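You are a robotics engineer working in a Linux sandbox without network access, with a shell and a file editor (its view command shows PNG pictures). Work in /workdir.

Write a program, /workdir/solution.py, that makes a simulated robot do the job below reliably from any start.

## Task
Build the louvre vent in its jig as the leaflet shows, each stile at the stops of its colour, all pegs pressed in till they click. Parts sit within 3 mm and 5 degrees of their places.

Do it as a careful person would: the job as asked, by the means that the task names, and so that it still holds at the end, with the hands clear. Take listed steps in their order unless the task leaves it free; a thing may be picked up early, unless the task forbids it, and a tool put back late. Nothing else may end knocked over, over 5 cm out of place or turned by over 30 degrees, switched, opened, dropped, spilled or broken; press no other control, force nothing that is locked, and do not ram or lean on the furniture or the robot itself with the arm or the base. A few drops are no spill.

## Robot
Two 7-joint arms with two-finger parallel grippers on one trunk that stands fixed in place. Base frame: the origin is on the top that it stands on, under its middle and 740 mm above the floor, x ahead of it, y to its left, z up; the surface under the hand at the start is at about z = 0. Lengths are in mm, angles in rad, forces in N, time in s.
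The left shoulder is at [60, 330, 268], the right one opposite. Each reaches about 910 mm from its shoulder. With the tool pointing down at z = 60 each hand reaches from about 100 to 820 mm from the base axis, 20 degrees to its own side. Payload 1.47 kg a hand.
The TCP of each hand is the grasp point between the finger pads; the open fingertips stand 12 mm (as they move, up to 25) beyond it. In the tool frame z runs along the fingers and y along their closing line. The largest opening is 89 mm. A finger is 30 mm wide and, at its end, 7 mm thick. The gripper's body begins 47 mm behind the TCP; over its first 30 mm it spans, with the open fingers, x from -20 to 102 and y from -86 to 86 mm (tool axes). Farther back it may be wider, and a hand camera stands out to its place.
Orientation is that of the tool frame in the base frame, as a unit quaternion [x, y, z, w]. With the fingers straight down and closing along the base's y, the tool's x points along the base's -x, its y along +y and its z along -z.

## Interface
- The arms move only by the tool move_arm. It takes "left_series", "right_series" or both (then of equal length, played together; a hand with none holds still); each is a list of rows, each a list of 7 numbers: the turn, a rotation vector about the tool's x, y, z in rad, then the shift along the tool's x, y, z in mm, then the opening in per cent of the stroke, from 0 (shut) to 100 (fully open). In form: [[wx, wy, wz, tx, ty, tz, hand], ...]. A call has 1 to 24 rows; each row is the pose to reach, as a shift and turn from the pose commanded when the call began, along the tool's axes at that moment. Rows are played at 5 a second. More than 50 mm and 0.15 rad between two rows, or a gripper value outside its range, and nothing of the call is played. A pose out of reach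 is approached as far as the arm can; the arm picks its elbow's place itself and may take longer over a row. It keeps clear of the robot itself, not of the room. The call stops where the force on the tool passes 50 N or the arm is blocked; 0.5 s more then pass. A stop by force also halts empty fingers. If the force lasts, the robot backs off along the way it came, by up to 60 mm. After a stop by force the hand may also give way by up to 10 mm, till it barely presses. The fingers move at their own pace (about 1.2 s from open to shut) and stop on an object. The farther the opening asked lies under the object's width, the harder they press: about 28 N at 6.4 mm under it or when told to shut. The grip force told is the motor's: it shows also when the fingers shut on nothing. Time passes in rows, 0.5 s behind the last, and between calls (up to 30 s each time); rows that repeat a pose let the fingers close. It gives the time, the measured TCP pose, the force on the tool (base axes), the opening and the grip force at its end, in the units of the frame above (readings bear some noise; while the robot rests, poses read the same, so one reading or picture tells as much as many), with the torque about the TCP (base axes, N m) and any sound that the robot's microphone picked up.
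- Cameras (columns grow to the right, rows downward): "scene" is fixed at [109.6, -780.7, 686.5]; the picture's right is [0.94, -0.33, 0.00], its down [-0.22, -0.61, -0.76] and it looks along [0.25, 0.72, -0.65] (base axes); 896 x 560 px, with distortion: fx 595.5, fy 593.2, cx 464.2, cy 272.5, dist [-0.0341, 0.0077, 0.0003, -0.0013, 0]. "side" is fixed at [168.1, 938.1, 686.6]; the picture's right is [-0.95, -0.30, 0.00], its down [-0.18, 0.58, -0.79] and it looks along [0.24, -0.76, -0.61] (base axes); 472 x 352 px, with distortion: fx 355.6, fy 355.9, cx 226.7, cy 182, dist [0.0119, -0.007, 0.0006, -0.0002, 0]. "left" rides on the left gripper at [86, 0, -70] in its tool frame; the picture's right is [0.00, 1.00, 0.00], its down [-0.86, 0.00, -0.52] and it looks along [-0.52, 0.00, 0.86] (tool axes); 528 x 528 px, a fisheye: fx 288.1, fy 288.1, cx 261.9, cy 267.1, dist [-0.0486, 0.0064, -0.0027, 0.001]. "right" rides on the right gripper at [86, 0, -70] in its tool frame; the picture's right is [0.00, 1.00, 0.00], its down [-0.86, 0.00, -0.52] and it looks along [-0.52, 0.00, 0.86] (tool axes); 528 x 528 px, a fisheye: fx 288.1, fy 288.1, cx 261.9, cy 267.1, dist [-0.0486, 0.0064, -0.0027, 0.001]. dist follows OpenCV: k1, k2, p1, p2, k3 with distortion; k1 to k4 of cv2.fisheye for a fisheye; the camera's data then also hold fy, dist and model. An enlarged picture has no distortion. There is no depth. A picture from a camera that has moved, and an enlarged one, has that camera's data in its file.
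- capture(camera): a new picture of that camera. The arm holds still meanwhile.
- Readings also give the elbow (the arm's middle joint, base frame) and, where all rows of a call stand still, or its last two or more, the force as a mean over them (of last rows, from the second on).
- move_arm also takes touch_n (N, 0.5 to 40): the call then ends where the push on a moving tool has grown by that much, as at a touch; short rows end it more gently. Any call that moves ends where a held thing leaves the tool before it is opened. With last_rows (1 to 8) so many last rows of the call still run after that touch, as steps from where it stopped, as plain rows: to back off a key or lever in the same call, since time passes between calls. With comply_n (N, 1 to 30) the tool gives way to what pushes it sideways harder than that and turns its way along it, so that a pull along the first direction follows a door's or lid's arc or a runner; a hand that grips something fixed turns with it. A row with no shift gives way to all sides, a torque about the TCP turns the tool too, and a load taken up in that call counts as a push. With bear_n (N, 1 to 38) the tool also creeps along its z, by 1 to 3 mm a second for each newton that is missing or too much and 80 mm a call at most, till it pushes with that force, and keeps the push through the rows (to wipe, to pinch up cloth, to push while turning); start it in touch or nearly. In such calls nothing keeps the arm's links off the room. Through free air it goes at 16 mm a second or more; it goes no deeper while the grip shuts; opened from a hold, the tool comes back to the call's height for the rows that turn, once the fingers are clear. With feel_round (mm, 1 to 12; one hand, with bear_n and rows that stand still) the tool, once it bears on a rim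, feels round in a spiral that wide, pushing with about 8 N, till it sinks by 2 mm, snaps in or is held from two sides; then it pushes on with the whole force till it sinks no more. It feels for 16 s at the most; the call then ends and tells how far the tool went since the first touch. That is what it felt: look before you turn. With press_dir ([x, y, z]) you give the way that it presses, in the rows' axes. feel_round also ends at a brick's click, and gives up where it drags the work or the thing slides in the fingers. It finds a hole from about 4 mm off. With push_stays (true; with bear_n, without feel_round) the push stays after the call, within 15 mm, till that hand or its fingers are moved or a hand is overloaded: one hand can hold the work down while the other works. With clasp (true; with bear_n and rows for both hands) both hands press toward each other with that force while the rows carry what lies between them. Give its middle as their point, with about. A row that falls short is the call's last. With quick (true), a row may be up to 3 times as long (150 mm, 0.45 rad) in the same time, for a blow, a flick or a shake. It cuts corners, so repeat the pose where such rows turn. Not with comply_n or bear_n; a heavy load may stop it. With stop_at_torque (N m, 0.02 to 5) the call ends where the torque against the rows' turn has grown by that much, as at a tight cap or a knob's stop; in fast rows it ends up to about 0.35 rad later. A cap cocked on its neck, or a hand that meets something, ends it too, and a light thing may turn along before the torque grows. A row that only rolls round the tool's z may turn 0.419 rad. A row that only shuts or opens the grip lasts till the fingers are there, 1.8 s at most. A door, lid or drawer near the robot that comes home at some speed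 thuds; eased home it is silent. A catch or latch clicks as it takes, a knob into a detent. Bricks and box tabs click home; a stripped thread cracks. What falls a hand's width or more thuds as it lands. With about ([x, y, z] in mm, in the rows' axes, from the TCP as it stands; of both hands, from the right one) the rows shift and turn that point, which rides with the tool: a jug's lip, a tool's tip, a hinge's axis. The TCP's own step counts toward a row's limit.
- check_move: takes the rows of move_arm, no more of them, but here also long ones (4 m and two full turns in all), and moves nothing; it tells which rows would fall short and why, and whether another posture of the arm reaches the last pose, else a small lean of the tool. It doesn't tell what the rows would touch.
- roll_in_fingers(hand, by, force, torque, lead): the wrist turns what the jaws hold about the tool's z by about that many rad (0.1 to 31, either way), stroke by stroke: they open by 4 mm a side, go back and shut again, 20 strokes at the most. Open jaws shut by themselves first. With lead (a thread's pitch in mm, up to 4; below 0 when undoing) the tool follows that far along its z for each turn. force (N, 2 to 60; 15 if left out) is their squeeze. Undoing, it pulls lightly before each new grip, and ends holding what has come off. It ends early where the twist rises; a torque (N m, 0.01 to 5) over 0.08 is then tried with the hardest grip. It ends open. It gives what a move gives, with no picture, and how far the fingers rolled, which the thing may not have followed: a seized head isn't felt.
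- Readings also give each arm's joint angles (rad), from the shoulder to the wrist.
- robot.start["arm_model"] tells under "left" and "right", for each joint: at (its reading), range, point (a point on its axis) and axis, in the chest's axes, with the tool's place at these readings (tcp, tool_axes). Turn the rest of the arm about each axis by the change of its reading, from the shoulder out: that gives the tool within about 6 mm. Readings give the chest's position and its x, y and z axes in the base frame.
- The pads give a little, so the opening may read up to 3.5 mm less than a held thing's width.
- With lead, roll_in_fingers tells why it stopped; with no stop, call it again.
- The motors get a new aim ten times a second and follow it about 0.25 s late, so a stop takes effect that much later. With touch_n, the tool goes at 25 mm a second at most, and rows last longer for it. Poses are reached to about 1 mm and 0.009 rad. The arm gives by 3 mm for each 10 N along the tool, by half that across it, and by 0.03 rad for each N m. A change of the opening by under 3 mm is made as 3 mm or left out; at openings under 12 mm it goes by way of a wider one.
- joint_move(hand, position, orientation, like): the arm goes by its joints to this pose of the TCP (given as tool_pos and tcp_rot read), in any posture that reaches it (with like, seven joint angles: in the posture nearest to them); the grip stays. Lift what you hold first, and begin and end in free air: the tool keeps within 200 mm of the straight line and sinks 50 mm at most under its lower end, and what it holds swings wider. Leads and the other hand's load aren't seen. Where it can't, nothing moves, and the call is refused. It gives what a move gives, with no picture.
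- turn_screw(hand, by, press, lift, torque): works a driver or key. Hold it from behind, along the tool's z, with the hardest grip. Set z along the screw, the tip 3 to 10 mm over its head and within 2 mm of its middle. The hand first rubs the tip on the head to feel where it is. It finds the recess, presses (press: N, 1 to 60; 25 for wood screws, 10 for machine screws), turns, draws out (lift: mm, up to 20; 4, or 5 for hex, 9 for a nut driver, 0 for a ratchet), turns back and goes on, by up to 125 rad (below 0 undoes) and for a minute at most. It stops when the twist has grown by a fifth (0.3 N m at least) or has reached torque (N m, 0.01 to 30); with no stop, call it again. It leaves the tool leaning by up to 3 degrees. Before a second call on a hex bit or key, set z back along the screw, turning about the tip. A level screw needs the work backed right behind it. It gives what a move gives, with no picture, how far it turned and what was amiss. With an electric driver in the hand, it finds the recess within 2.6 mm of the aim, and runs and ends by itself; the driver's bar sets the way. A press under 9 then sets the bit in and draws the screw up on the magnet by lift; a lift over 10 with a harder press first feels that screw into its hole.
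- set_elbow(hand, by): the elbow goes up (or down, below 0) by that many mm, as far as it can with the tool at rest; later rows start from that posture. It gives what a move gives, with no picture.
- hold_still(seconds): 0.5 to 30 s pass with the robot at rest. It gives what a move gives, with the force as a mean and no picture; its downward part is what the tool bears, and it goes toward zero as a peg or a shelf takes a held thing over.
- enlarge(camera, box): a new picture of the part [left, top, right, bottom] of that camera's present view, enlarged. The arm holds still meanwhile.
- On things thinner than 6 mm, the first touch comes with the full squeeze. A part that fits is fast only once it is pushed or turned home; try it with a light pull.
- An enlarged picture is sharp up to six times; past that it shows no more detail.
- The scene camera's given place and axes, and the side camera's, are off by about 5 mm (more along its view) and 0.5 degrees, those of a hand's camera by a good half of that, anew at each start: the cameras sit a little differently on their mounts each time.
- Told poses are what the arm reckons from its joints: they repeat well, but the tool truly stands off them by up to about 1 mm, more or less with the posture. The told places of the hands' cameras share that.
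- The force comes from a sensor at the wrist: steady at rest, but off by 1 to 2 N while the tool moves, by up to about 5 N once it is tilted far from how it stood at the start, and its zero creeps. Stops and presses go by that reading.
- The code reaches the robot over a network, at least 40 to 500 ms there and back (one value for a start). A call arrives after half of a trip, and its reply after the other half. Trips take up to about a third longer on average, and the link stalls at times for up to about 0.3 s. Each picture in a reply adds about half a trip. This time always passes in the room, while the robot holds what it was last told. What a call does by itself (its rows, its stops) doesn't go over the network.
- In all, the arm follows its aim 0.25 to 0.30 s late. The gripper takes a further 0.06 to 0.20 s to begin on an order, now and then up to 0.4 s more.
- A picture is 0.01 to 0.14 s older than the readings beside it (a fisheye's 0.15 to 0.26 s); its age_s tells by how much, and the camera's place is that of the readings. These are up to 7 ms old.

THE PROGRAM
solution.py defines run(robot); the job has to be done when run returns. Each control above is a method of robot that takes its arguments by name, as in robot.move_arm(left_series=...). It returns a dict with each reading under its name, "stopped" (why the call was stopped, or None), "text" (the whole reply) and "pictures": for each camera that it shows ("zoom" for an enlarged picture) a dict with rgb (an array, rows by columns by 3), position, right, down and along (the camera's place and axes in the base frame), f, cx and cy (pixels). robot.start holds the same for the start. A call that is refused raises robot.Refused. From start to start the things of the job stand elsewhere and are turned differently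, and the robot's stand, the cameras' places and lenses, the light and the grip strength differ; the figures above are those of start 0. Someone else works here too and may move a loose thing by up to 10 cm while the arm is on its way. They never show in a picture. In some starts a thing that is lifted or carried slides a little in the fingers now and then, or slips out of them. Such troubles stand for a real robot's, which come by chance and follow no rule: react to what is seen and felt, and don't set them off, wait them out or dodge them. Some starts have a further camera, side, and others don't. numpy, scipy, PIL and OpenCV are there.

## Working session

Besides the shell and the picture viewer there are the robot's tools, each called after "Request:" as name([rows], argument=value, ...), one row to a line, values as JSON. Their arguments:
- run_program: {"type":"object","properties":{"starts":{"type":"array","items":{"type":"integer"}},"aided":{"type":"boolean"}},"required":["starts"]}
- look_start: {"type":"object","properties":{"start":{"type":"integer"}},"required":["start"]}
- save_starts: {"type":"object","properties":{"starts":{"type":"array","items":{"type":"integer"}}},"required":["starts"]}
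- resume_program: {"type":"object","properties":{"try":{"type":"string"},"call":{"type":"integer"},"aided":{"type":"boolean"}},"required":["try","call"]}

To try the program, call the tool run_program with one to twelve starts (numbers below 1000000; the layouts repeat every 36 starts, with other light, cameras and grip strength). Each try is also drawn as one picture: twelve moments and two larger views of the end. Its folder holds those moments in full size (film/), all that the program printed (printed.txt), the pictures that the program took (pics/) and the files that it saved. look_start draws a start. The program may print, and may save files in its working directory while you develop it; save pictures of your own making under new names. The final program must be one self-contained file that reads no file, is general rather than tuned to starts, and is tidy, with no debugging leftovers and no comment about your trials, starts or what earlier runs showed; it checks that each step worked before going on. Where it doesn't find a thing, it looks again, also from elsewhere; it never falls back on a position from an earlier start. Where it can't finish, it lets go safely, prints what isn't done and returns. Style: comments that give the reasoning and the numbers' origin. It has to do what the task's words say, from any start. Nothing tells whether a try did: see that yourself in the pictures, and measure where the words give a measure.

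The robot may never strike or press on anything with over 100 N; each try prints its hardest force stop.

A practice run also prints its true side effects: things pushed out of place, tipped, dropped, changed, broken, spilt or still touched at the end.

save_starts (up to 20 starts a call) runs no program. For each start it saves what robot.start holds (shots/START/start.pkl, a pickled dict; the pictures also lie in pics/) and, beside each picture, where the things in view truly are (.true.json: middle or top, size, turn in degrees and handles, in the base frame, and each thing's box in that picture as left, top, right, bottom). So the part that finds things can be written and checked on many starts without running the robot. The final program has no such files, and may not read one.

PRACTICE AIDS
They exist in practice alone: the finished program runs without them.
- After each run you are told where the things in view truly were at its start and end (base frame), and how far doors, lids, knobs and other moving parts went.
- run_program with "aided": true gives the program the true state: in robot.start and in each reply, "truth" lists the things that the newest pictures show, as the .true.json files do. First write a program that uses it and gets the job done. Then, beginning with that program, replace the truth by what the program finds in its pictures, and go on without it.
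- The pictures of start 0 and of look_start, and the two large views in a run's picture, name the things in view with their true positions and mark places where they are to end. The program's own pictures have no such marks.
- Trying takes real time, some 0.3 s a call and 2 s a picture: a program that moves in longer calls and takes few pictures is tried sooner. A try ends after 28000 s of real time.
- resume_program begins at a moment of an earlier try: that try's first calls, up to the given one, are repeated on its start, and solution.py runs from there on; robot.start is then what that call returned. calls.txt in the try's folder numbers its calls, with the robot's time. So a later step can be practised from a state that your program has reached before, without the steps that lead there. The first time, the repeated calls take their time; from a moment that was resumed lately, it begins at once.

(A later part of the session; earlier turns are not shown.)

Request:
run_program(starts=[1,2,4,9,11,19], aided=true)

```text
start 1: the program ran to its end; ended at 466 s after 284 calls; force stops 0; side effects: none; picture: runs/016_start1/film.png
truly, at the start (base frame, mm): red-marked stile middle [319.0, -197.0, 20.0], turned -4.0 degrees; lapped rail middle [286.0, -345.0, 20.0], turned 94.0 degrees; cover bead middle [503.0, 403.0, 6.0], turned -2.0 degrees; blue-marked stile middle [347.0, -257.0, 20.0], turned -1.0 degrees; lapped rail middle [408.0, -412.0, 20.0], turned -93.0 degrees; cover bead middle [271.0, 523.0, 6.0], turned -49.0 degrees; louvre slat middle [320.0, 340.0, 30.0], turned 76.0 degrees; louvre slat middle [320.0, 310.0, 30.0], turned 76.0 degrees; louvre slat middle [320.0, 280.0, 30.0], turned 76.0 degrees; louvre slat middle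 [320.0, 250.0, 30.0], turned 76.0 degrees; louvre slat middle [320.0, 220.0, 30.0], turned 76.0 degrees; corner peg middle [472.0, 331.0, 35.0], turned -90.0 degrees; button peg middle [661.0, 226.0, 6.0], turned -37.0 degrees; corner peg middle [472.0, 297.0, 35.0], turned -90.0 degrees; button peg middle [562.0, 325.0, 6.0], turned -41.0 degrees; corner peg middle [472.0, 263.0, 35.0], turned -90.0 degrees
truly, at the end (base frame, mm): red-marked stile middle [274.0, 15.0, 32.0], turned -90.0 degrees; lapped rail middle [286.0, -345.0, 20.0], turned 94.0 degrees; cover bead middle [503.0, 403.0, 6.0], turned -2.0 degrees; blue-marked stile middle [456.0, 15.0, 32.0], turned -90.0 degrees; lapped rail middle [408.0, -412.0, 20.0], turned -93.0 degrees; cover bead middle [271.0, 523.0, 6.0], turned -49.0 degrees; louvre slat middle [322.0, 338.0, 30.0], turned -93.0 degrees; louvre slat middle [366.0, -21.0, 33.0], turned 90.0 degrees; louvre slat middle [366.0, 15.0, 33.0], turned 90.0 degrees; louvre slat middle [366.0, 51.0, 33.0], turned 90.0 degrees; louvre slat middle [366.0, 87.0, 33.0], turned 90.0 degrees; corner peg middle [472.0, 331.0, 35.0], turned -90.0 degrees; button peg middle [661.0, 226.0, 6.0], turned -37.0 degrees; corner peg middle [472.0, 297.0, 35.0], turned -90.0 degrees; button peg middle [562.0, 325.0, 6.0], turned -41.0 degrees; corner peg middle [472.0, 263.0, 35.0], turned -90.0 degrees
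[195] slat 5: the left hand fell short of its aim
[212] slat 5: the left hand fell short of its aim
[228] slat 5: the left hand fell short of its aim
[244] slat 5: the left hand fell short of its aim
[260] slat 5: the left hand fell short of its aim
[277] slat 5: the left hand fell short of its aim
[283] Traceback (most recent call last):
  File "solution.py", line 1706, in run
    (job.attempt(name, step) if hasattr(job, 'attempt') else step())
     ~~~~~~~~~~~^^^^^^^^^^^^
  File "solution.py", line 1590, in attempt
    raise Trouble(name)
<run_path>.Trouble: slat 5

[284] end 7 slat 5 541s cpu 42s

start 2: the program crashed; ended at 457 s after 237 calls; force stops 0; side effects: louvre slat is still touched; picture: runs/016_start2/film.png
truly, at the start (base frame, mm): red-marked stile middle [330.0, -199.0, 20.0], turned 1.0 degrees; lapped rail middle [438.0, -358.0, 20.0], turned -88.0 degrees; cover bead middle [373.0, 414.0, 6.0], turned 4.0 degrees; blue-marked stile middle [308.0, -280.0, 20.0], turned -1.0 degrees; lapped rail middle [334.0, -436.0, 20.0], turned -90.0 degrees; cover bead middle [180.0, 499.0, 6.0], turned -113.0 degrees; louvre slat middle [255.0, 330.0, 30.0], turned 88.0 degrees; louvre slat middle [262.0, 301.0, 30.0], turned 88.0 degrees; louvre slat middle [269.0, 271.0, 30.0], turned 88.0 degrees; louvre slat middle [275.0, 242.0, 30.0], turned 88.0 degrees; louvre slat middle [282.0, 213.0, 30.0], turned 88.0 degrees; corner peg middle [472.0, 331.0, 35.0], turned -90.0 degrees; button peg middle [384.0, 290.0, 6.0], turned -149.0 degrees; corner peg middle [472.0, 297.0, 35.0], turned -90.0 degrees; button peg middle [575.0, 204.0, 6.0], turned -28.0 degrees; corner peg middle [472.0, 263.0, 35.0], turned -90.0 degrees
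truly, at the end (base frame, mm): red-marked stile middle [274.0, 16.0, 32.0], turned -90.0 degrees; lapped rail middle [438.0, -358.0, 20.0], turned -88.0 degrees; cover bead middle [373.0, 414.0, 6.0], turned 4.0 degrees; blue-marked stile middle [457.0, 16.0, 32.0], turned -90.0 degrees; lapped rail middle [334.0, -436.0, 20.0], turned -90.0 degrees; cover bead middle [180.0, 499.0, 6.0], turned -113.0 degrees; louvre slat middle [257.0, 324.0, 143.0], turned 99.0 degrees; louvre slat middle [366.0, 15.0, 33.0], turned 90.0 degrees; louvre slat middle [366.0, 51.0, 33.0], turned 90.0 degrees; louvre slat middle [366.0, 87.0, 33.0], turned 90.0 degrees; louvre slat middle [296.0, 185.0, 26.0], turned 91.0 degrees; corner peg middle [472.0, 331.0, 35.0], turned -90.0 degrees; button peg middle [384.0, 290.0, 7.0], turned -148.0 degrees; corner peg middle [472.0, 297.0, 35.0], turned -90.0 degrees; button peg middle [575.0, 204.0, 6.0], turned -28.0 degrees; corner peg middle [472.0, 263.0, 35.0], turned -90.0 degrees
[124] slat 1: the slat does not go into its seat
[134] slat 1: the slat is not where it was seen
[178] slat 3: the slat is not where it was seen
[188] slat 3: the slat did not come between the fingers
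[197] slat 3: the slat did not come between the fingers
[235] ove
    self.read(self.robot.move_arm(**self.rows(part), **how))
              ~~~~~~~~~~~~~~~~~~~^^^^^^^^^^^^^^^^^^^^^^^^^^
  File "solution.py", line 1664, in call
    try: r = getattr(self.r, name)(**kw)
             ~~~~~~~~~~~~~~~~~~~~~^^^^^^
           ~~~~~~~~~~~~^^
Refused: row 1 steps farther than a row can; nothing moved

Traceback (most recent call last):
  File "solution.py", line 1711, in run
    if hasattr(job, 'finish') and LAST > 50: job.finish()
                                             ~~~~~~~~~~^^
  File "solution.py", line 1623, in finish
    self.park(arm)
    ~~~~~~~~~^^^^^
  File "solution.py", line 952, in park
    arm.move(*self.route(arm, goal, arm.gap))
    ~~~~~~~~^^^^^^^^^^^^^^^^^^^^^^^^^^^^^^^^^
  File "solution.py", line 790, in move
    self.read(self.robot.move_arm(**self.rows(part), **how))
              ~~~~~~~~~~~~~~~~~~~^^^^^^^^^^^^^^^^^^^^^^^^^^
  File "solution.py", line 1664, in call
    try: r = getattr(self.r, name)(**kw)
             ~~~~~~~~~~~~~~~~~~~~~^^^^^^
Refused: row 1 steps farther than a row can; nothing moved

start 4: the program ran to its end; ended at 449 s after 270 calls; force stops 0; side effects: none; picture: runs/016_start4/film.png
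truly, at the start (base frame, mm): red-marked stile middle [336.0, -202.0, 20.0], turned 0.0 degrees; lapped rail middle [313.0, -346.0, 20.0], turned -84.0 degrees; cover bead middle [348.0, 389.0, 6.0], turned -5.0 degrees; blue-marked stile middle [422.0, -267.0, 20.0], turned -7.0 degrees; lapped rail middle [413.0, -445.0, 20.0], turned 93.0 degrees; cover bead middle [368.0, 480.0, 6.0], turned 18.0 degrees; louvre slat middle [329.0, 323.0, 30.0], turned 75.0 degrees; louvre slat middle [328.0, 293.0, 30.0], turned 75.0 degrees; louvre slat middle [328.0, 263.0, 30.0], turned 75.0 degrees; louvre slat middle [328.0, 233.0, 30.0], turned 75.0 degrees; louvre slat middle [327.0, 203.0, 30.0], turned 75.0 degrees; corner peg middle [472.0, 331.0, 35.0], turned -90.0 degrees; button peg middle [565.0, 368.0, 6.0], turned 15.0 degrees; corner peg middle [472.0, 297.0, 35.0], turned -90.0 degrees; button peg middle [537.0, 296.0, 8.0], turned 170.0 degrees; corner peg middle [472.0, 263.0, 35.0], turned -90.0 degrees
truly, at the end (base frame, mm): red-marked stile middle [274.0, 16.0, 32.0], turned -90.0 degrees; lapped rail middle [313.0, -346.0, 20.0], turned -84.0 degrees; cover bead middle [348.0, 389.0, 6.0], turned -5.0 degrees; blue-marked stile middle [456.0, 16.0, 32.0], turned -90.0 degrees; lapped rail middle [413.0, -445.0, 20.0], turned 93.0 degrees; cover bead middle [368.0, 480.0, 6.0], turned 18.0 degrees; louvre slat middle [328.0, 325.0, 30.0], turned -90.0 degrees; louvre slat middle [366.0, -21.0, 33.0], turned 90.0 degrees; louvre slat middle [366.0, 15.0, 33.0], turned 90.0 degrees; louvre slat middle [366.0, 51.0, 33.0], turned 90.0 degrees; louvre slat middle [366.0, 87.0, 33.0], turned 90.0 degrees; corner peg middle [472.0, 331.0, 35.0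], turned -90.0 degrees; button peg middle [565.0, 368.0, 6.0], turned 15.0 degrees; corner peg middle [472.0, 297.0, 35.0], turned -90.0 degrees; button peg middle [537.0, 296.0, 8.0], turned 170.0 degrees; corner peg middle [472.0, 263.0, 35.0], turned -90.0 degrees
[183] slat 5: the left hand fell short of its aim
[199] slat 5: the left hand fell short of its aim
[215] slat 5: the left hand fell short of its aim
[231] slat 5: the left hand fell short of its aim
[247] slat 5: the left hand fell short of its aim
[263] slat 5: the left hand fell short of its aim
[268] Traceback (most recent call last):
  File "solution.py", line 1706, in run
    (job.attempt(name, step) if hasattr(job, 'attempt') else step())
     ~~~~~~~~~~~^^^^^^^^^^^^
  File "solution.py", line 1590, in attempt
    raise Trouble(name)
<run_path>.Trouble: slat 5

[270] end 7 slat 5 540s cpu 46s

start 9: the program ran to its end; ended at 711 s after 393 calls; force stops 0; side effects: none; picture: runs/016_start9/film.png
truly, at the start (base frame, mm): red-marked stile middle [361.0, -179.0, 20.0], turned 0.0 degrees; lapped rail middle [318.0, -307.0, 20.0], turned -97.0 degrees; cover bead middle [361.0, 396.0, 6.0], turned 2.0 degrees; blue-marked stile middle [341.0, -238.0, 20.0], turned -4.0 degrees; lapped rail middle [428.0, -425.0, 20.0], turned -127.0 degrees; cover bead middle [245.0, 468.0, 6.0], turned -10.0 degrees; louvre slat middle [353.0, 327.0, 30.0], turned 73.0 degrees; louvre slat middle [351.0, 297.0, 30.0], turned 73.0 degrees; louvre slat middle [350.0, 267.0, 30.0], turned 73.0 degrees; louvre slat middle [348.0, 237.0, 30.0], turned 73.0 degrees; louvre slat middle [347.0, 207.0, 30.0], turned 73.0 degrees; corner peg middle [472.0, 336.0, 35.0], turned -89.0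 degrees; button peg middle [542.0, 389.0, 6.0], turned 31.0 degrees; corner peg middle [472.0, 302.0, 35.0], turned -89.0 degrees; button peg middle [697.0, 229.0, 6.0], turned 59.0 degrees; corner peg middle [473.0, 268.0, 35.0], turned -89.0 degrees
truly, at the end (base frame, mm): red-marked stile middle [274.0, 15.0, 32.0], turned -90.0 degrees; lapped rail middle [318.0, -307.0, 20.0], turned -97.0 degrees; cover bead middle [361.0, 396.0, 6.0], turned 2.0 degrees; blue-marked stile middle [456.0, 15.0, 32.0], turned -90.0 degrees; lapped rail middle [428.0, -425.0, 20.0], turned -127.0 degrees; cover bead middle [245.0, 468.0, 6.0], turned -10.0 degrees; louvre slat middle [353.0, 327.0, 30.0], turned 73.0 degrees; louvre slat middle [351.0, 297.0, 30.0], turned 73.0 degrees; louvre slat middle [350.0, 267.0, 30.0], turned 73.0 degrees; louvre slat middle [348.0, 237.0, 30.0], turned 73.0 degrees; louvre slat middle [347.0, 207.0, 30.0], turned 73.0 degrees; corner peg middle [472.0, 336.0, 35.0], turned -89.0 degrees; button peg middle [542.0, 389.0, 6.0], turned 31.0 degrees; corner peg middle [472.0, 302.0, 35.0], turned -89.0 degrees; button peg middle [697.0, 229.0, 6.0], turned 59.0 degrees; corner peg middle [473.0, 268.0, 35.0], turned -89.0 degrees
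[97] blue stile: the blue stile slipped out of the fingers
[155] blue stile: no blue stile was found
[211] blue stile: no blue stile was found
[272] blue stile: no blue stile was found
[332] blue stile: no blue stile was found
[392] blue stile: no blue stile was found
[392] Traceback (most recent call last):
  File "solution.py", line 1706, in run
    (job.attempt(name, step) if hasattr(job, 'attempt') else step())
     ~~~~~~~~~~~^^^^^^^^^^^^
  File "solution.py", line 1590, in attempt
    raise Trouble(name)
<run_path>.Trouble: blue stile

[393] end 2 blue stile 703s cpu 139s

start 11: the program ran to its end; ended at 1006 s after 660 calls; force stops 0; side effects: none; picture: runs/016_start11/film.png
truly, at the start (base frame, mm): red-marked stile middle [275.0, -539.0, 20.0], turned -4.0 degrees; lapped rail middle [255.0, -675.0, 20.0], turned -84.0 degrees; cover bead middle [330.0, 84.0, 6.0], turned -10.0 degrees; blue-marked stile middle [312.0, -603.0, 20.0], turned 1.0 degrees; lapped rail middle [396.0, -754.0, 20.0], turned 102.0 degrees; cover bead middle [285.0, 210.0, 6.0], turned -2.0 degrees; louvre slat middle [169.0, -11.0, 30.0], turned 92.0 degrees; louvre slat middle [178.0, -39.0, 30.0], turned 92.0 degrees; louvre slat middle [186.0, -68.0, 30.0], turned 92.0 degrees; louvre slat middle [195.0, -97.0, 30.0], turned 92.0 degrees; louvre slat middle [203.0, -126.0, 30.0], turned 92.0 degrees; corner peg middle [539.0, -55.0, 35.0], turned -88.0 degrees; button peg middle [442.0, -72.0, 6.0], turned 103.0 degrees; corner peg middle [540.0, -89.0, 35.0], turned -88.0 degrees; button peg middle [450.0, 12.0, 6.0], turned 54.0 degrees; corner peg middle [542.0, -123.0, 35.0], turned -88.0 degrees
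truly, at the end (base frame, mm): red-marked stile middle [224.0, -335.0, 32.0], turned -90.0 degrees; lapped rail middle [314.0, -452.0, 32.0], turned -90.0 degrees; cover bead middle [223.0, -335.0, 58.0], turned -91.0 degrees; blue-marked stile middle [406.0, -335.0, 32.0], turned -90.0 degrees; lapped rail middle [316.0, -217.0, 32.0], turned 90.0 degrees; cover bead middle [405.0, -335.0, 58.0], turned -92.0 degrees; louvre slat middle [314.0, -407.0, 33.0], turned 90.0 degrees; louvre slat middle [314.0, -371.0, 33.0], turned 90.0 degrees; louvre slat middle [316.0, -335.0, 33.0], turned 90.0 degrees; louvre slat middle [316.0, -299.0, 33.0], turned 90.0 degrees; louvre slat middle [316.0, -263.0, 33.0], turned 90.0 degrees; corner peg middle [407.0, -218.0, 43.0], turned -100.0 degrees; button peg middle [405.0, -389.0, 71.0], turned -170.0 degrees; corner peg middle [225.0, -218.0, 43.0], turned 179.0 degrees; button peg middle [220.0, -388.0, 70.0], turned 78.0 degrees; corner peg middle [406.0, -452.0, 43.0], turned -121.0 degrees
[93] red stile: the red stile does not go into its seat
[164] slat 1: the slat does not go into its seat
[193] slat 1: the slat does not go into its seat
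[487] button peg: the button peg did not come between the fingers
[497] button peg: the button peg did not come between the fingers
[507] button peg: the button peg did not come between the fingers
[517] button peg: the button peg did not come between the fingers
[619] button peg: the button peg did not click
[627] button peg: the button peg did not click
[635] button peg: the button peg did not click
[642] button peg: the button peg did not click
[650] button peg: the button peg did not click
[658] button peg: the button peg did not click
[658] Traceback (most recent call last):
  File "solution.py", line 1706, in run
    (job.attempt(name, step) if hasattr(job, 'attempt') else step())
     ~~~~~~~~~~~^^^^^^^^^^^^
  File "solution.py", line 1590, in attempt
    raise Trouble(name)
<run_path>.Trouble: button peg

[660] end 24 button peg 1538s cpu 120s

start 19: the program ran to its end; ended at 305 s after 190 calls; force stops 0; side effects: louvre slat is still touched; picture: runs/016_start19/film.png
truly, at the start (base frame, mm): red-marked stile middle [321.0, -526.0, 20.0], turned 2.0 degrees; lapped rail middle [305.0, -671.0, 20.0], turned -90.0 degrees; cover bead middle [445.0, 192.0, 6.0], turned 5.0 degrees; blue-marked stile middle [331.0, -600.0, 20.0], turned -8.0 degrees; lapped rail middle [295.0, -718.0, 20.0], turned 90.0 degrees; cover bead middle [326.0, 90.0, 6.0], turned -15.0 degrees; louvre slat middle [151.0, -12.0, 30.0], turned 98.0 degrees; louvre slat middle [162.0, -39.0, 30.0], turned 98.0 degrees; louvre slat middle [173.0, -67.0, 30.0], turned 98.0 degrees; louvre slat middle [185.0, -95.0, 30.0], turned 98.0 degrees; louvre slat middle [196.0, -123.0, 30.0], turned 98.0 degrees; corner peg middle [440.0, -38.0, 35.0], turned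 -73.0 degrees; button peg middle [374.0, -73.0, 6.0], turned -127.0 degrees; corner peg middle [450.0, -71.0, 35.0], turned -73.0 degrees; button peg middle [485.0, -60.0, 27.0], turned -73.0 degrees; corner peg middle [460.0, -103.0, 35.0], turned -73.0 degrees
truly, at the end (base frame, mm): red-marked stile middle [224.0, -334.0, 32.0], turned -90.0 degrees; lapped rail middle [305.0, -671.0, 20.0], turned -90.0 degrees; cover bead middle [445.0, 192.0, 6.0], turned 5.0 degrees; blue-marked stile middle [406.0, -334.0, 32.0], turned -90.0 degrees; lapped rail middle [295.0, -718.0, 20.0], turned 90.0 degrees; cover bead middle [326.0, 90.0, 6.0], turned -15.0 degrees; louvre slat middle [331.0, -527.0, 299.0], turned 143.0 degrees; louvre slat middle [314.0, -371.0, 33.0], turned 90.0 degrees; louvre slat middle [314.0, -335.0, 33.0], turned 90.0 degrees; louvre slat middle [316.0, -299.0, 33.0], turned 90.0 degrees; louvre slat middle [315.0, -263.0, 33.0], turned 90.0 degrees; corner peg middle [440.0, -38.0, 35.0], turned -73.0 degrees; button peg middle [374.0, -73.0, 6.0], turned -127.0 degrees; corner peg middle [450.0, -71.0, 35.0], turned -73.0 degrees; button peg middle [485.0, -60.0, 27.0], turned -73.0 degrees; corner peg middle [460.0, -103.0, 35.0], turned -73.0 degrees
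[188] lse step())
     ~~~~~~~~~~~^^^^^^^^^^^^
  File "solution.py", line 1579, in attempt
    return step()
  File "solution.py", line 1507, in put_slat
    self.lay_in(SLAT, seat, way)
    ~~~~~~~~~~~^^^^^^^^^^^^^^^^^
  File "solution.py", line 1480, in lay_in
    way = [seat @ step @ inv(seat) @ turned for step in way]
           ~~~~~~~~~~~~~~~~~~~~~~~~^~~~~~~~
ValueError: matmul: Input operand 1 does not have enough dimensions (has 0, gufunc core with signature (n?,k),(k,m?)->(n?,m?) requires 1)

[190] end 7 slat 5 375s cpu 37s
```

```bash
cd /workdir && wc -l src/* && cat src/a_head.py src/b0_shape.py src/c_vision.py
```

```text
   84 src/a_head.py
  314 src/b0_shape.py
  160 src/c_vision.py
  128 src/d_find.py
  146 src/e_arm.py
  339 src/f_bench.py
  452 src/g_steps.py
 1623 total
"""Builds the louvre vent in its jig."""
import functools
import itertools
from collections import namedtuple

import cv2
import numpy as np
from scipy import ndimage, optimize
from scipy.spatial.transform import Rotation

# ---------------------------------------------------------------------------------------------
# Poses: 4 x 4 matrices in mm, in the base frame unless said otherwise
# ---------------------------------------------------------------------------------------------

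EX, EY, EZ = np.eye(3)


def pose(position=(0, 0, 0), rotation=np.eye(3)):
    matrix = np.eye(4)
    matrix[:3, :3] = rotation
    matrix[:3, 3] = position
    return matrix


def shift(x=0.0, y=0.0, z=0.0):
    return pose((x, y, z))


def turn(axis, angle=1.0):
    return pose(rotation=cv2.Rodrigues(np.asarray(axis, float) * angle)[0])


def flat(x, y, z, yaw):
    return shift(x, y, z) @ turn(EZ, yaw)


def inv(matrix):
    return np.linalg.inv(matrix)


def apply(matrix, points):
    return np.asarray(points, float) @ matrix[:3, :3].T + matrix[:3, 3]


def rotvec(matrix):
    return Rotation.from_matrix(matrix[:3, :3]).as_rotvec()


def from_six(six):
    """The pose of a rotation vector and a shift, in the order of a row of move_arm."""
    return shift(*six[3:]) @ turn(six[:3])


def to_six(matrix):
    return np.r_[rotvec(matrix), matrix[:3, 3]]


def yaw_of(matrix):
    return np.arctan2(matrix[1, 0], matrix[0, 0])


def wrap(angle):
    return (angle + np.pi) % (2 * np.pi) - np.pi


def unit(vector):
    return vector / np.maximum(np.linalg.norm(vector, axis=-1, keepdims=True), 1e-9)


def apart(a, b):
    return np.linalg.norm(a[:3, 3] - b[:3, 3])


def angle_apart(a, b):
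    return np.linalg.norm(rotvec(inv(a) @ b))


DOWN = turn(EY, np.pi)          # the tool with its fingers down and its camera toward -x
HALF_TURN = turn(EZ, np.pi)


class Trouble(Exception):
    """A step did not work."""


# ---------------------------------------------------------------------------------------------
# The shapes of the kit and of the hand. Sizes were measured in enlarged pictures of them.
# ---------------------------------------------------------------------------------------------

def box(x0, x1, y0, y1, z0, z1):
    """A box as its middle's pose and its half sizes."""
    low, high = np.array([x0, y0, z0], float), np.array([x1, y1, z1], float)
    return pose((low + high) / 2), np.abs(high - low) / 2


def lattice(one_box, pitch):
    middle, half = one_box
    axes = [np.linspace(-size, size, int(np.ceil(2 * size / pitch)) + 1) for size in half]
    return apply(middle, np.stack(np.meshgrid(*axes), -1).reshape(-1, 3))


def distances(points, boxes):
    """How far each point is from the nearest of the boxes; below 0 inside one."""
    nearest = np.full(len(points), np.inf)
    for middle, half in boxes:
        out = np.abs(apply(inv(middle), points)) - half
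        nearest = np.minimum(nearest, np.linalg.norm(np.maximum(out, 0), axis=1) + np.minimum(out.max(1), 0))
    return nearest


class Shape:
    """A rigid thing: points along its edges, patches of known colour and the boxes it fills."""

    axis = EX       # its long direction

    def __init__(self, name, symmetric=False):
        self.name = name
        self.symmetric = symmetric      # the same after half a turn about its z
        self.points, self.tangents = np.zeros((0, 3)), np.zeros((0, 3))
        self.patches, self.boxes = [], []

    def add(self, points, tangents):
        self.points = np.vstack([self.points, points])
        self.tangents = np.vstack([self.tangents, np.broadcast_to(tangents, points.shape)])

    def line(self, start, end, pitch=3.0):
        start, end = np.array(start, float), np.array(end, float)
        count = max(2, round(np.linalg.norm(end - start) / pitch))
        self.add(start + np.outer((np.arange(count) + 0.5) / count, end - start), unit(end - start))

    def rectangle(self, x0, x1, y0, y1, z, pitch=3.0):
        corners = [(x0, y0, z), (x1, y0, z), (x1, y1, z), (x0, y1, z)]
        for start, end in zip(corners, corners[1:] + corners[:1]):
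            self.line(start, end, pitch)

    def ring(self, x, y, z, radius, count=20):
        angles = np.arange(count) * 2 * np.pi / count
        out = np.c_[np.cos(angles), np.sin(angles), 0 * angles]
        self.add((x, y, z) + radius * out, np.cross(EZ, out))

    def hole(self, x, y, z, radius):
        self.ring(x, y, z, radius)
        self.patch("dark", x - 1, x + 1, y - 1, y + 1, z)

    def cuboid(self, x0, x1, y0, y1, z0, z1):
        self.rectangle(x0, x1, y0, y1, z0)
        self.rectangle(x0, x1, y0, y1, z1)
        for x, y in itertools.product((x0, x1), (y0, y1)):
            self.line((x, y, z0), (x, y, z1))
        self.solid(x0, x1, y0, y1, z0, z1)

    def patch(self, colour, x0, x1, y0, y1, z):
        self.patches.append((colour, lattice(box(x0, x1, y0, y1, z, z), 14)))

    def solid(self, x0, x1, y0, y1, z0, z1):
        self.boxes.append(box(x0, x1, y0, y1, z0, z1))

    def solids(self, place, grow=0.0):
        return [(place @ middle, half + grow) for middle, half in self.boxes]

    def body(self, pitch):
        return np.vstack([lattice(one, pitch) for one in self.boxes])

    def skin(self):
        """Points all over its surface, to measure distances from."""
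        points = self.body(4.0 if self.radius < 170 else 10.0)
        return points[distances(points, self.boxes) > -0.01]

    def radius(self):
        return np.linalg.norm(self.body(1e4), axis=1).max()

    def middle(self):
        corners = self.body(1e4)
        return (corners.min(0) + corners.max(0)) / 2

    def edges(self, eye):
        """The edge points, with their tangents, that an eye sees (all in the shape's frame)."""
        # The boxes are shrunk a little, or each would hide its own edges.
        shown = ~hidden(self.points, eye, self.solids(np.eye(4), -0.25))
        return self.points[shown], self.tangents[shown]


class Peg(Shape):
    """A round thing along z, from (z, radius) pairs. Its outline depends on where the eye is."""

    axis = EZ

    def __init__(self, name, profile, rims, colour):
        super().__init__(name, symmetric=True)
        self.profile = np.array(profile, float)
        self.length, self.width = self.profile[-1, 0], 2 * self.profile[:, 1].max()
        self.rims = rims
        for (z0, r0), (z1, r1) in zip(profile, profile[1:]):
            if z1 > z0:
                radius = 0.85 * max(r0, r1)     # a square post that the round one nearly covers
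                self.solid(-radius, radius, -radius, radius, z0, z1)
                heights = np.arange(z0 + 2, z1 - 1, 3.0)
                if len(heights) > 2:
                    self.patches.append((colour, np.outer(heights, EZ)))

    def edges(self, eye):
        outline = Shape(self.name)
        bearing, distance = np.arctan2(eye[1], eye[0]), max(np.hypot(eye[0], eye[1]), 1e-6)
        for (z0, r0), (z1, r1) in zip(self.profile, self.profile[1:]):
            if z1 > z0:
                # Sight lines graze a cone where its radius, carried on to the eye's level, is
                # the eye's distance from the axis times the cosine of the angle round it.
                cosine = (r0 + (r1 - r0) * (eye[2] - z0) / (z1 - z0)) / distance
                for side in (-1, 1) if abs(cosine) < 1 else ():
                    angle = bearing + side * np.arccos(cosine)
                    out = np.array([np.cos(angle), np.sin(angle), 0])
                    outline.line(r0 * out + z0 * EZ, r1 * out + z1 * EZ, 1.0)
        for z, radius in self.profile[self.rims]:
            outline.ring(0, 0, z, radius, round(5 * radius))
        rays = outline.points[:, None] + unit(eye - outline.points)[:, None] * np.arange(0.5, 50)[:, None]
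        radii = np.interp(rays[..., 2], *self.profile.T, left=0, right=0)
        shown = ~(np.hypot(rays[..., 0], rays[..., 1]) < radii - 0.2).any(1)
        return outline.points[shown], outline.tangents[shown]


# The jig's frame is the frame of the whole job: its origin is on the bench under the middle of
# the plate, x points from the red stops to the blue ones, z up.
PLATE = 12.0                    # the plate's thickness
FRAME_TOP = PLATE + 40          # the top of stiles and rails in the jig
STILE_X, RAIL_Y = 91.0, 117.0   # middles of the stiles and the rails; the corner holes are there
BUTTON_Y = 54.0                 # the button pegs' holes, along a stile
GROOVE_PITCH, GROOVE_MOUTH = 36.0, 19.0     # a groove's mouth lies that far beyond its pitch mark
GROOVE_WIDTH, GROOVE_LENGTH = 8.9, 49.5     # the grooves slant by 45 degrees
BLOCK_TOP, BLOCK_FLOOR = 20.0, 8.0          # the peg block's top and the floor of its holes
LEAFLET_FOOT = 190.0                        # how far the leaflet's foot plate reaches back
BLOCK_HOLES = (-51.0, -17.0, 17.0, 51.0)    # along it; wide ones at y = 18, narrow ones at -18


def make_jig():
    jig = Shape("jig")
    jig.rectangle(-125, 125, -152, 152, PLATE)
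    jig.solid(-125, 125, -152, 152, 0, PLATE)
    for a in (-1, 1):
        jig.ring(116 * a, 0, PLATE, 3.75)
        jig.ring(0, 142 * a, PLATE, 3.75)
        for b in (-1, 1):
            jig.patch("blue" if a > 0 else "red", 113 * a, 118 * a, 68 * b, 112 * b, PLATE + 10)
            for x0, x1, y0, y1, height in ((107.5, 123.5, 60, 120, 10), (50, 110, 132.5, 150.2, 10),
                                           (55, 74.5, 65 - 5 * b, 79 - 5 * b, 6)):
                for inset, z in ((0, 0), (0, height - 2.5), (2.5, height)):     # chamfered stops
                    corners = (a * (x0 + inset), a * (x1 - inset), b * (y0 + inset), b * (y1 - inset))
                    jig.rectangle(*corners, PLATE + z, 4.0)
                    if z:
                        jig.solid(*corners, PLATE, PLATE + z)
    return jig


def make_stile(colour, grooved):
    """x along it, the way the grooves rise; grooved is the sign of y on the grooves' side."""
    stile = Shape(colour + " stile")
    stile.rectangle(-101.5, 101.5, -16, 16, 40)
    stile.rectangle(-132, 132, -16, 16, 0)
    stile.solid(-101.5, 101.5, -16, 16, 0, 40)
    stile.solid(-132, 132, -16, 16, 0, 20)
    stile.rectangle(-30, 30, -2 * grooved, -12 * grooved, 40)
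    stile.patch(colour, -25, 25, -6 * grooved, -8 * grooved, 40)
    for a in (-1, 1):
        stile.rectangle(101.5 * a, 132 * a, -16, 16, 20)
        stile.hole(BUTTON_Y * a, 0, 40, 3.55)
        stile.hole(RAIL_Y * a, 0, 20, 5.15)
        stile.patch("brown", 66 * a, 96 * a, -10 * grooved, 2 * grooved, 40)
        for b in (-16, 16):
            stile.line((132 * a, b, 0), (132 * a, b, 20))
            stile.line((101.5 * a, b, 20), (101.5 * a, b, 40))
    down, across = unit(np.array([[-1.0, 0, -1], [1, 0, -1]]))
    for k in range(-2, 3):
        mouth = np.array([k * GROOVE_PITCH + GROOVE_MOUTH, 16 * grooved, 40])
        lips = [mouth + a * GROOVE_WIDTH / 2 ** 0.5 * EX for a in (-1, 1)]
        ends = [mouth + GROOVE_LENGTH * down + a * GROOVE_WIDTH / 2 * across for a in (-1, 1)]
        floor = -8 * grooved * EY
        stile.line(lips[0] + floor, lips[1] + floor, 2)
        for lip, end in zip(lips, ends):
            stile.line(lip, lip + floor, 2)
            stile.line(lip, end, 4)
    return stile


def make_rail():
    rail = Shape("rail", symmetric=True)
    rail.cuboid(-107, 107, -15, 15, 20, 40)
    rail.cuboid(-74.6, 74.6, -15, 15, 0, 20)
    # The two halves are of one piece: no edge runs between them.
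    real = (rail.points[:, 2] != 20) | (np.abs(rail.points[:, 0]) > 74.5)
    rail.points, rail.tangents = rail.points[real], rail.tangents[real]
    for a in (-1, 1):
        rail.hole(STILE_X * a, 0, 40, 5.15)
        rail.patch("brown", 5 * a, 78 * a, -8, 8, 40)
    return rail


def make_bead():
    bead = Shape("cover bead", symmetric=True)
    bead.cuboid(-100, 100, -16, 16, 0, 12)
    bead.patch("brown", -40, 40, -9, 9, 12)
    for a in (-1, 1):
        bead.hole(BUTTON_Y * a, 0, 12, 3.8)
        bead.patch("brown", 66 * a, 94 * a, -9, 9, 12)
    return bead


class Slat(Shape):
    """x along it, y through it, z across its width, from its middle. Its edges are rounded."""

    HALF, ROUNDING = np.array([82.0, 4, 22]), 1.0

    def __init__(self):
        super().__init__("slat", symmetric=True)
        self.cuboid(-82, 82, -4, 4, -22, 22)
        for x in (-82, 82):     # seen edge-on, only its ends tell where it is along and across
            self.line((x, -2.5, 22), (x, 2.5, 22), 0.25)
        for x in (-52, 0, 52):
            self.patch("pale", x - 24, x + 24, 0, 0, 22)

    def edges(self, eye):
        # A rounded edge shows where the sight line grazes it, or at its middle between two
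        # faces that are both in sight.
        points, tangents = super().edges(eye)
        out = np.sign(points) * (np.abs(points) > self.HALF - 1e-6)
        facing = out * (eye - points)
        grazing = np.abs(facing).sum(1, keepdims=True) - np.abs(facing)
        normals = unit(out * np.where((facing < 0).any(1, keepdims=True), grazing, 1))
        return points + self.ROUNDING * (normals - out), tangents


def make_block():
    block = Shape("peg block")
    block.cuboid(-69, 69, -36, 36, 0, BLOCK_TOP)
    block.patch("tan", -60, 60, -30, -8, BLOCK_TOP)
    for x in BLOCK_HOLES:
        block.ring(x, -18, BLOCK_TOP, 4.1)
        block.ring(x, 18, BLOCK_TOP, 5.7)
    return block


def make_leaflet():
    """From the middle of its lower edge, x toward its back: an A3 board that leans by 30 degrees."""
    leaflet, lean = Shape("leaflet"), turn(EY, np.pi / 6)
    leaflet.line((0, -210, 0), (0, 210, 0), 6.0)
    for y in (-210, 210):
        leaflet.line((0, y, 0), apply(lean, (0, y, 297)), 4.0)
        leaflet.patch("bench", -8, 8, y * 1.06, y * 1.12, 0)
        leaflet.patch("white", 8, 14, y * 0.8, y * 0.94, 0)
    leaflet.patch("white", 5, 5, -180, 180, 0)
    leaflet.patch("bench", -8, -8, -180, 180, 0)
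    middle, half = box(0, 8, -210, 210, 0, 297)
    leaflet.boxes.append((lean @ middle, half))
    leaflet.solid(0, LEAFLET_FOOT, -210, 210, 0, 4)
    leaflet.solid(100, LEAFLET_FOOT, -140, 140, 0, 160)     # its prop
    return leaflet


JIG, RAIL, BEAD, SLAT, BLOCK = make_jig(), make_rail(), make_bead(), Slat(), make_block()
LEAFLET = make_leaflet()
RACK = Shape("rack")                        # x along the slats that stand in it
RACK.solid(-45, 45, -78, 78, 0, 22)
POST = Shape("post")                        # an arm's foot, or the camera's pole between them
POST.solid(-62, 62, -45, 45, 0, 340)
POST.solid(-45, 45, -62, 62, 0, 340)
RED_STILE, BLUE_STILE = make_stile("red", 1), make_stile("blue", -1)
CORNER_PEG = Peg("corner peg", [(0, 3.5), (4, 5), (53, 5), (54, 4.2)], [0, 3], "pale")
BUTTON_PEG = Peg("button peg", [(0, 2.25), (4.3, 3.3), (26, 3.3), (26, 8), (35.6, 8), (38.4, 5.1)],
                 [0, 3, 4, 5], "black")

PEG_DEPTH = {CORNER_PEG: 36.0, BUTTON_PEG: 26.0}       # how deep a peg is in once it has clicked

CAMERA_AT = np.array([86.0, 0, -70])        # a hand camera in the tool's frame
FISHEYE_RIM = 1.02                          # beyond this radius, in focal lengths, all is black
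FULL_GAP = 88.8


def fingertip(gap):
    """How far the fingertips stand beyond the TCP: they swing on 55 mm links, from 12 when open."""
    return np.sqrt(55 ** 2 - (35.5 - (FULL_GAP - gap) / 2) ** 2) - 30


def hand_boxes(gap):
    """The hand in the tool's frame: fingers (the first four boxes), links, body, camera, wrist."""
    tip, half = fingertip(gap), gap / 2
    boxes = [box(-15, 15, a * half, a * (half + 7), tip - 38, tip) for a in (-1, 1)]
    boxes += [box(-10, 10, a * half, a * (half + 14), tip - 50, tip - 11) for a in (-1, 1)]
    boxes += [box(-20, 20, a * half, a * (half + 26), -47, tip - 38) for a in (-1, 1)]
    reach = max(half + 42, 58)
    return boxes + [box(-20, 20, -reach, reach, -77, -47), box(-39, 39, -60, 60, -160, -72),
                    box(40, 102, -20, 20, -120, -47), box(-68, -39, -26, 26, -145, -90),
                    box(-52, 52, -52, 52, -300, -160)]



def finger_corners(gap):
    return np.vstack([lattice(one, 1e4) for one in hand_boxes(gap)[:2]])

# ---------------------------------------------------------------------------------------------
# Measuring: a shape's edges are drawn into a picture and pulled onto the edges seen there
# ---------------------------------------------------------------------------------------------

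class View:
    """A picture from a hand camera, with the camera's pose put right by its calibration."""

    def __init__(self, picture, world, mount, blockers, tint):
        self.rgb = np.asarray(picture["rgb"], np.float32)
        # Edges are sought in a log-like scale, so that they count alike in light and in shade.
        self.log = np.log(self.rgb + 25)
        axes = np.array([picture["right"], picture["down"], picture["along"]], float).T
        left, _, right = np.linalg.svd(axes)
        self.told = pose(picture["position"], left @ right)
        self.frame = world @ self.told @ mount
        self.focal = np.array([picture["f"], picture.get("fy") or picture["f"]], float)
        self.centre = np.array([picture["cx"], picture["cy"]], float)
        self.fisheye = picture["dist"] if picture.get("model") == "fisheye" else None
        self.blockers, self.tint = list(blockers), tint

    @property
    def eye(self):
        return self.frame[:3, 3]

    def bend(self, angle):
        return angle * np.polyval([*self.fisheye[::-1], 1], angle ** 2)

    def project(self, local):
        """Pixels of points given in the camera's own frame."""
        if self.fisheye is None:
            plane = local[..., :2] / np.maximum(local[..., 2:], 1e-3)
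        else:
            off = np.maximum(np.hypot(local[..., 0], local[..., 1]), 1e-9)
            angle = np.minimum(np.arctan2(off, local[..., 2]), 1.5)
            plane = local[..., :2] * (self.bend(angle) / off)[..., None]
        return plane * self.focal + self.centre

    def pixels(self, points):
        return self.project(apply(inv(self.frame), points))

    def inside(self, pixels, margin=3):
        height, width = self.rgb.shape[:2]
        within = ((pixels >= margin) & (pixels < (width - margin, height - margin))).all(-1)
        if self.fisheye is not None:
            within &= np.linalg.norm((pixels - self.centre) / self.focal, axis=-1) < FISHEYE_RIM
        return within

    def sees(self, points):
        """Which points lie in the picture and are not behind the robot's own hand."""
        return self.inside(self.pixels(points)) & ~hidden(points, self.eye, self.blockers)

    def brightness(self, points):
        return self.sample(self.rgb, self.pixels(points)).mean(-1)

    def sample(self, image, pixels):
        grid = pixels.reshape(len(pixels), -1, 2).astype(np.float32)
        values = cv2.remap(image, grid, None, cv2.INTER_LINEAR, borderMode=cv2.BORDER_REPLICATE)
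        return values.reshape(*pixels.shape[:-1], -1)


def hidden(points, eye, boxes):
    """Which points have one of the boxes (pose, half sizes) between them and the eye."""
    behind = np.zeros(points.shape[:-1], bool)
    for box, half in boxes:
        start, end = apply(inv(box), points), apply(inv(box), eye)
        way = end - start
        way[np.abs(way) < 1e-9] = 1e-9
        low, high = (-half - start) / way, (half - start) / way
        enter, leave = np.minimum(low, high).max(-1), np.maximum(low, high).min(-1)
        behind |= (enter < leave) & (leave > 0) & (enter < 1)
    return behind


def edge_candidates(view, pixels, tangents, reach):
    """For each pixel, the three strongest edges across its tangent: offsets and strengths."""
    normals = tangents[:, ::-1] * (1, -1)
    across = np.arange(-np.ceil(reach) - 3, np.ceil(reach) + 3.1, 0.5)
    grid = (pixels[:, None, None] + across[None, :, None, None] * normals[:, None, None]
            + np.arange(-2, 2.1)[None, None, :, None] * tangents[:, None, None])
    profile = view.sample(view.log, grid).mean(2)
    slope = np.linalg.norm(ndimage.gaussian_filter1d(profile, 1.6, axis=1, order=1), axis=2) * 2
    before, here, after = slope[:, 4:-6], slope[:, 5:-5], slope[:, 6:-4]
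    peaks = np.where((here >= before) & (here > after), here, 0)
    offsets = across[5:-5] + 0.25 * (before - after) / np.minimum(before - 2 * here + after, -1e-9)
    best = np.argsort(-peaks, axis=1)[:, :3]
    peaks = np.take_along_axis(peaks, best, 1)
    offsets = np.where(peaks > 0, np.take_along_axis(offsets, best, 1), 0)
    # Wood grain and noise stay under 0.02 a pixel; true edges mostly reach 0.06 and more.
    return normals, offsets, peaks ** 2 / (peaks ** 2 + 0.04 ** 2)


def drawn_edges(view, shape, place, others):
    """The shape's edge points that the view shows: the points, their pixels and tangents."""
    points, tangents = shape.edges(apply(inv(place), view.eye))
    world = apply(place, points)
    pixels = view.pixels(world)
    along = view.pixels(apply(place, points + 0.1 * tangents)) - pixels
    scale = view.focal[0] / np.linalg.norm(world - view.eye, axis=1)
    keep = (view.sees(world) & ~hidden(world, view.eye, others)
            & (np.linalg.norm(along, axis=1) > 0.03 * scale))
    return points[keep], pixels[keep], unit(along[keep]), scale[keep], np.abs(tangents[keep] @ shape.axis) > 0.9


def fit(views, shape, guess, spread, reach=3.0, others=()):
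    """Pose of a shape, and the share of its visible edges that were found (0 to 1).

    spread is how far the pose may be off the guess (three turns and three shifts in the shape's
    axes), reach how far from the drawn edges to look (mm). The pull narrows round by round, so
    that a strong edge nearby draws the shape in at first, but does not bias the result.
    """
    spread = np.maximum(np.asarray(spread, float), 1e-6)
    steps = np.array([1e-4] * 3 + [1e-2] * 3)
    six = np.zeros(6)
    for narrow in (1.0, 0.5, 0.2, 0.0):
        found, lengthwise = [], []
        for view in views:
            points, pixels, tangents, scale, along = drawn_edges(view, shape, guess @ from_six(six), others)
            if len(points):
                lengthwise.append(along)
                width = np.maximum(0.6 * reach * narrow * scale, 0.9)
                normals, offsets, strengths = edge_candidates(view, pixels, tangents, 2.5 * width.max())
                levels = (pixels * normals).sum(1)[:, None] + offsets
                found.append((view, points, normals, levels, strengths, width[:, None]))
        if sum(len(entry[1]) for entry in found) < 12:
            return guess, 0.0
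        for _ in range(5):
            matrix, vector, marks = np.diag(spread ** -2.0), -six / spread ** 2, []
            places = [guess @ from_six(six + step) for step in (0 * six, *np.diag(steps))]
            for view, points, normals, levels, strengths, width in found:
                back = inv(view.frame)
                drawn = np.array([(view.project(apply(back @ place, points)) * normals).sum(1)
                                  for place in places])
                slopes = (drawn[1:] - drawn[0]).T / steps
                misses = levels - drawn[0][:, None]
                pulls = strengths * np.exp(-0.5 * (misses / width) ** 2)
                miss = np.take_along_axis(misses, pulls.argmax(1)[:, None], 1)[:, 0]
                weight = pulls.max(1) / width[:, 0] ** 2
                matrix += slopes.T @ (slopes * weight[:, None])
                vector += slopes.T @ (miss * weight)
                marks.append(pulls.max(1))
            six = six + np.linalg.solve(matrix, vector)
    # A bar that has slid along itself still has its long edges, so its cross edges count as much.
    marks, lengthwise = np.concatenate(marks), np.concatenate(lengthwise)
    groups = [group for group in (marks[lengthwise], marks[~lengthwise]) if len(group) > 5]
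    return guess @ from_six(six), np.mean([group.mean() for group in groups])



def best_fit(view, shape, guesses, spread, reach, others=(), enough=0.8):
    """The best fit from several guesses. The earlier ones are likelier, so a later one has to be
    clearly better, and is not even tried once a fit is good enough."""
    best = None
    for guess in guesses:
        result = fit([view], shape, guess, spread, reach, others)
        if best is None or result[1] > best[1] + 0.03:
            best = result
        if best[1] > enough:
            break
    return best
```

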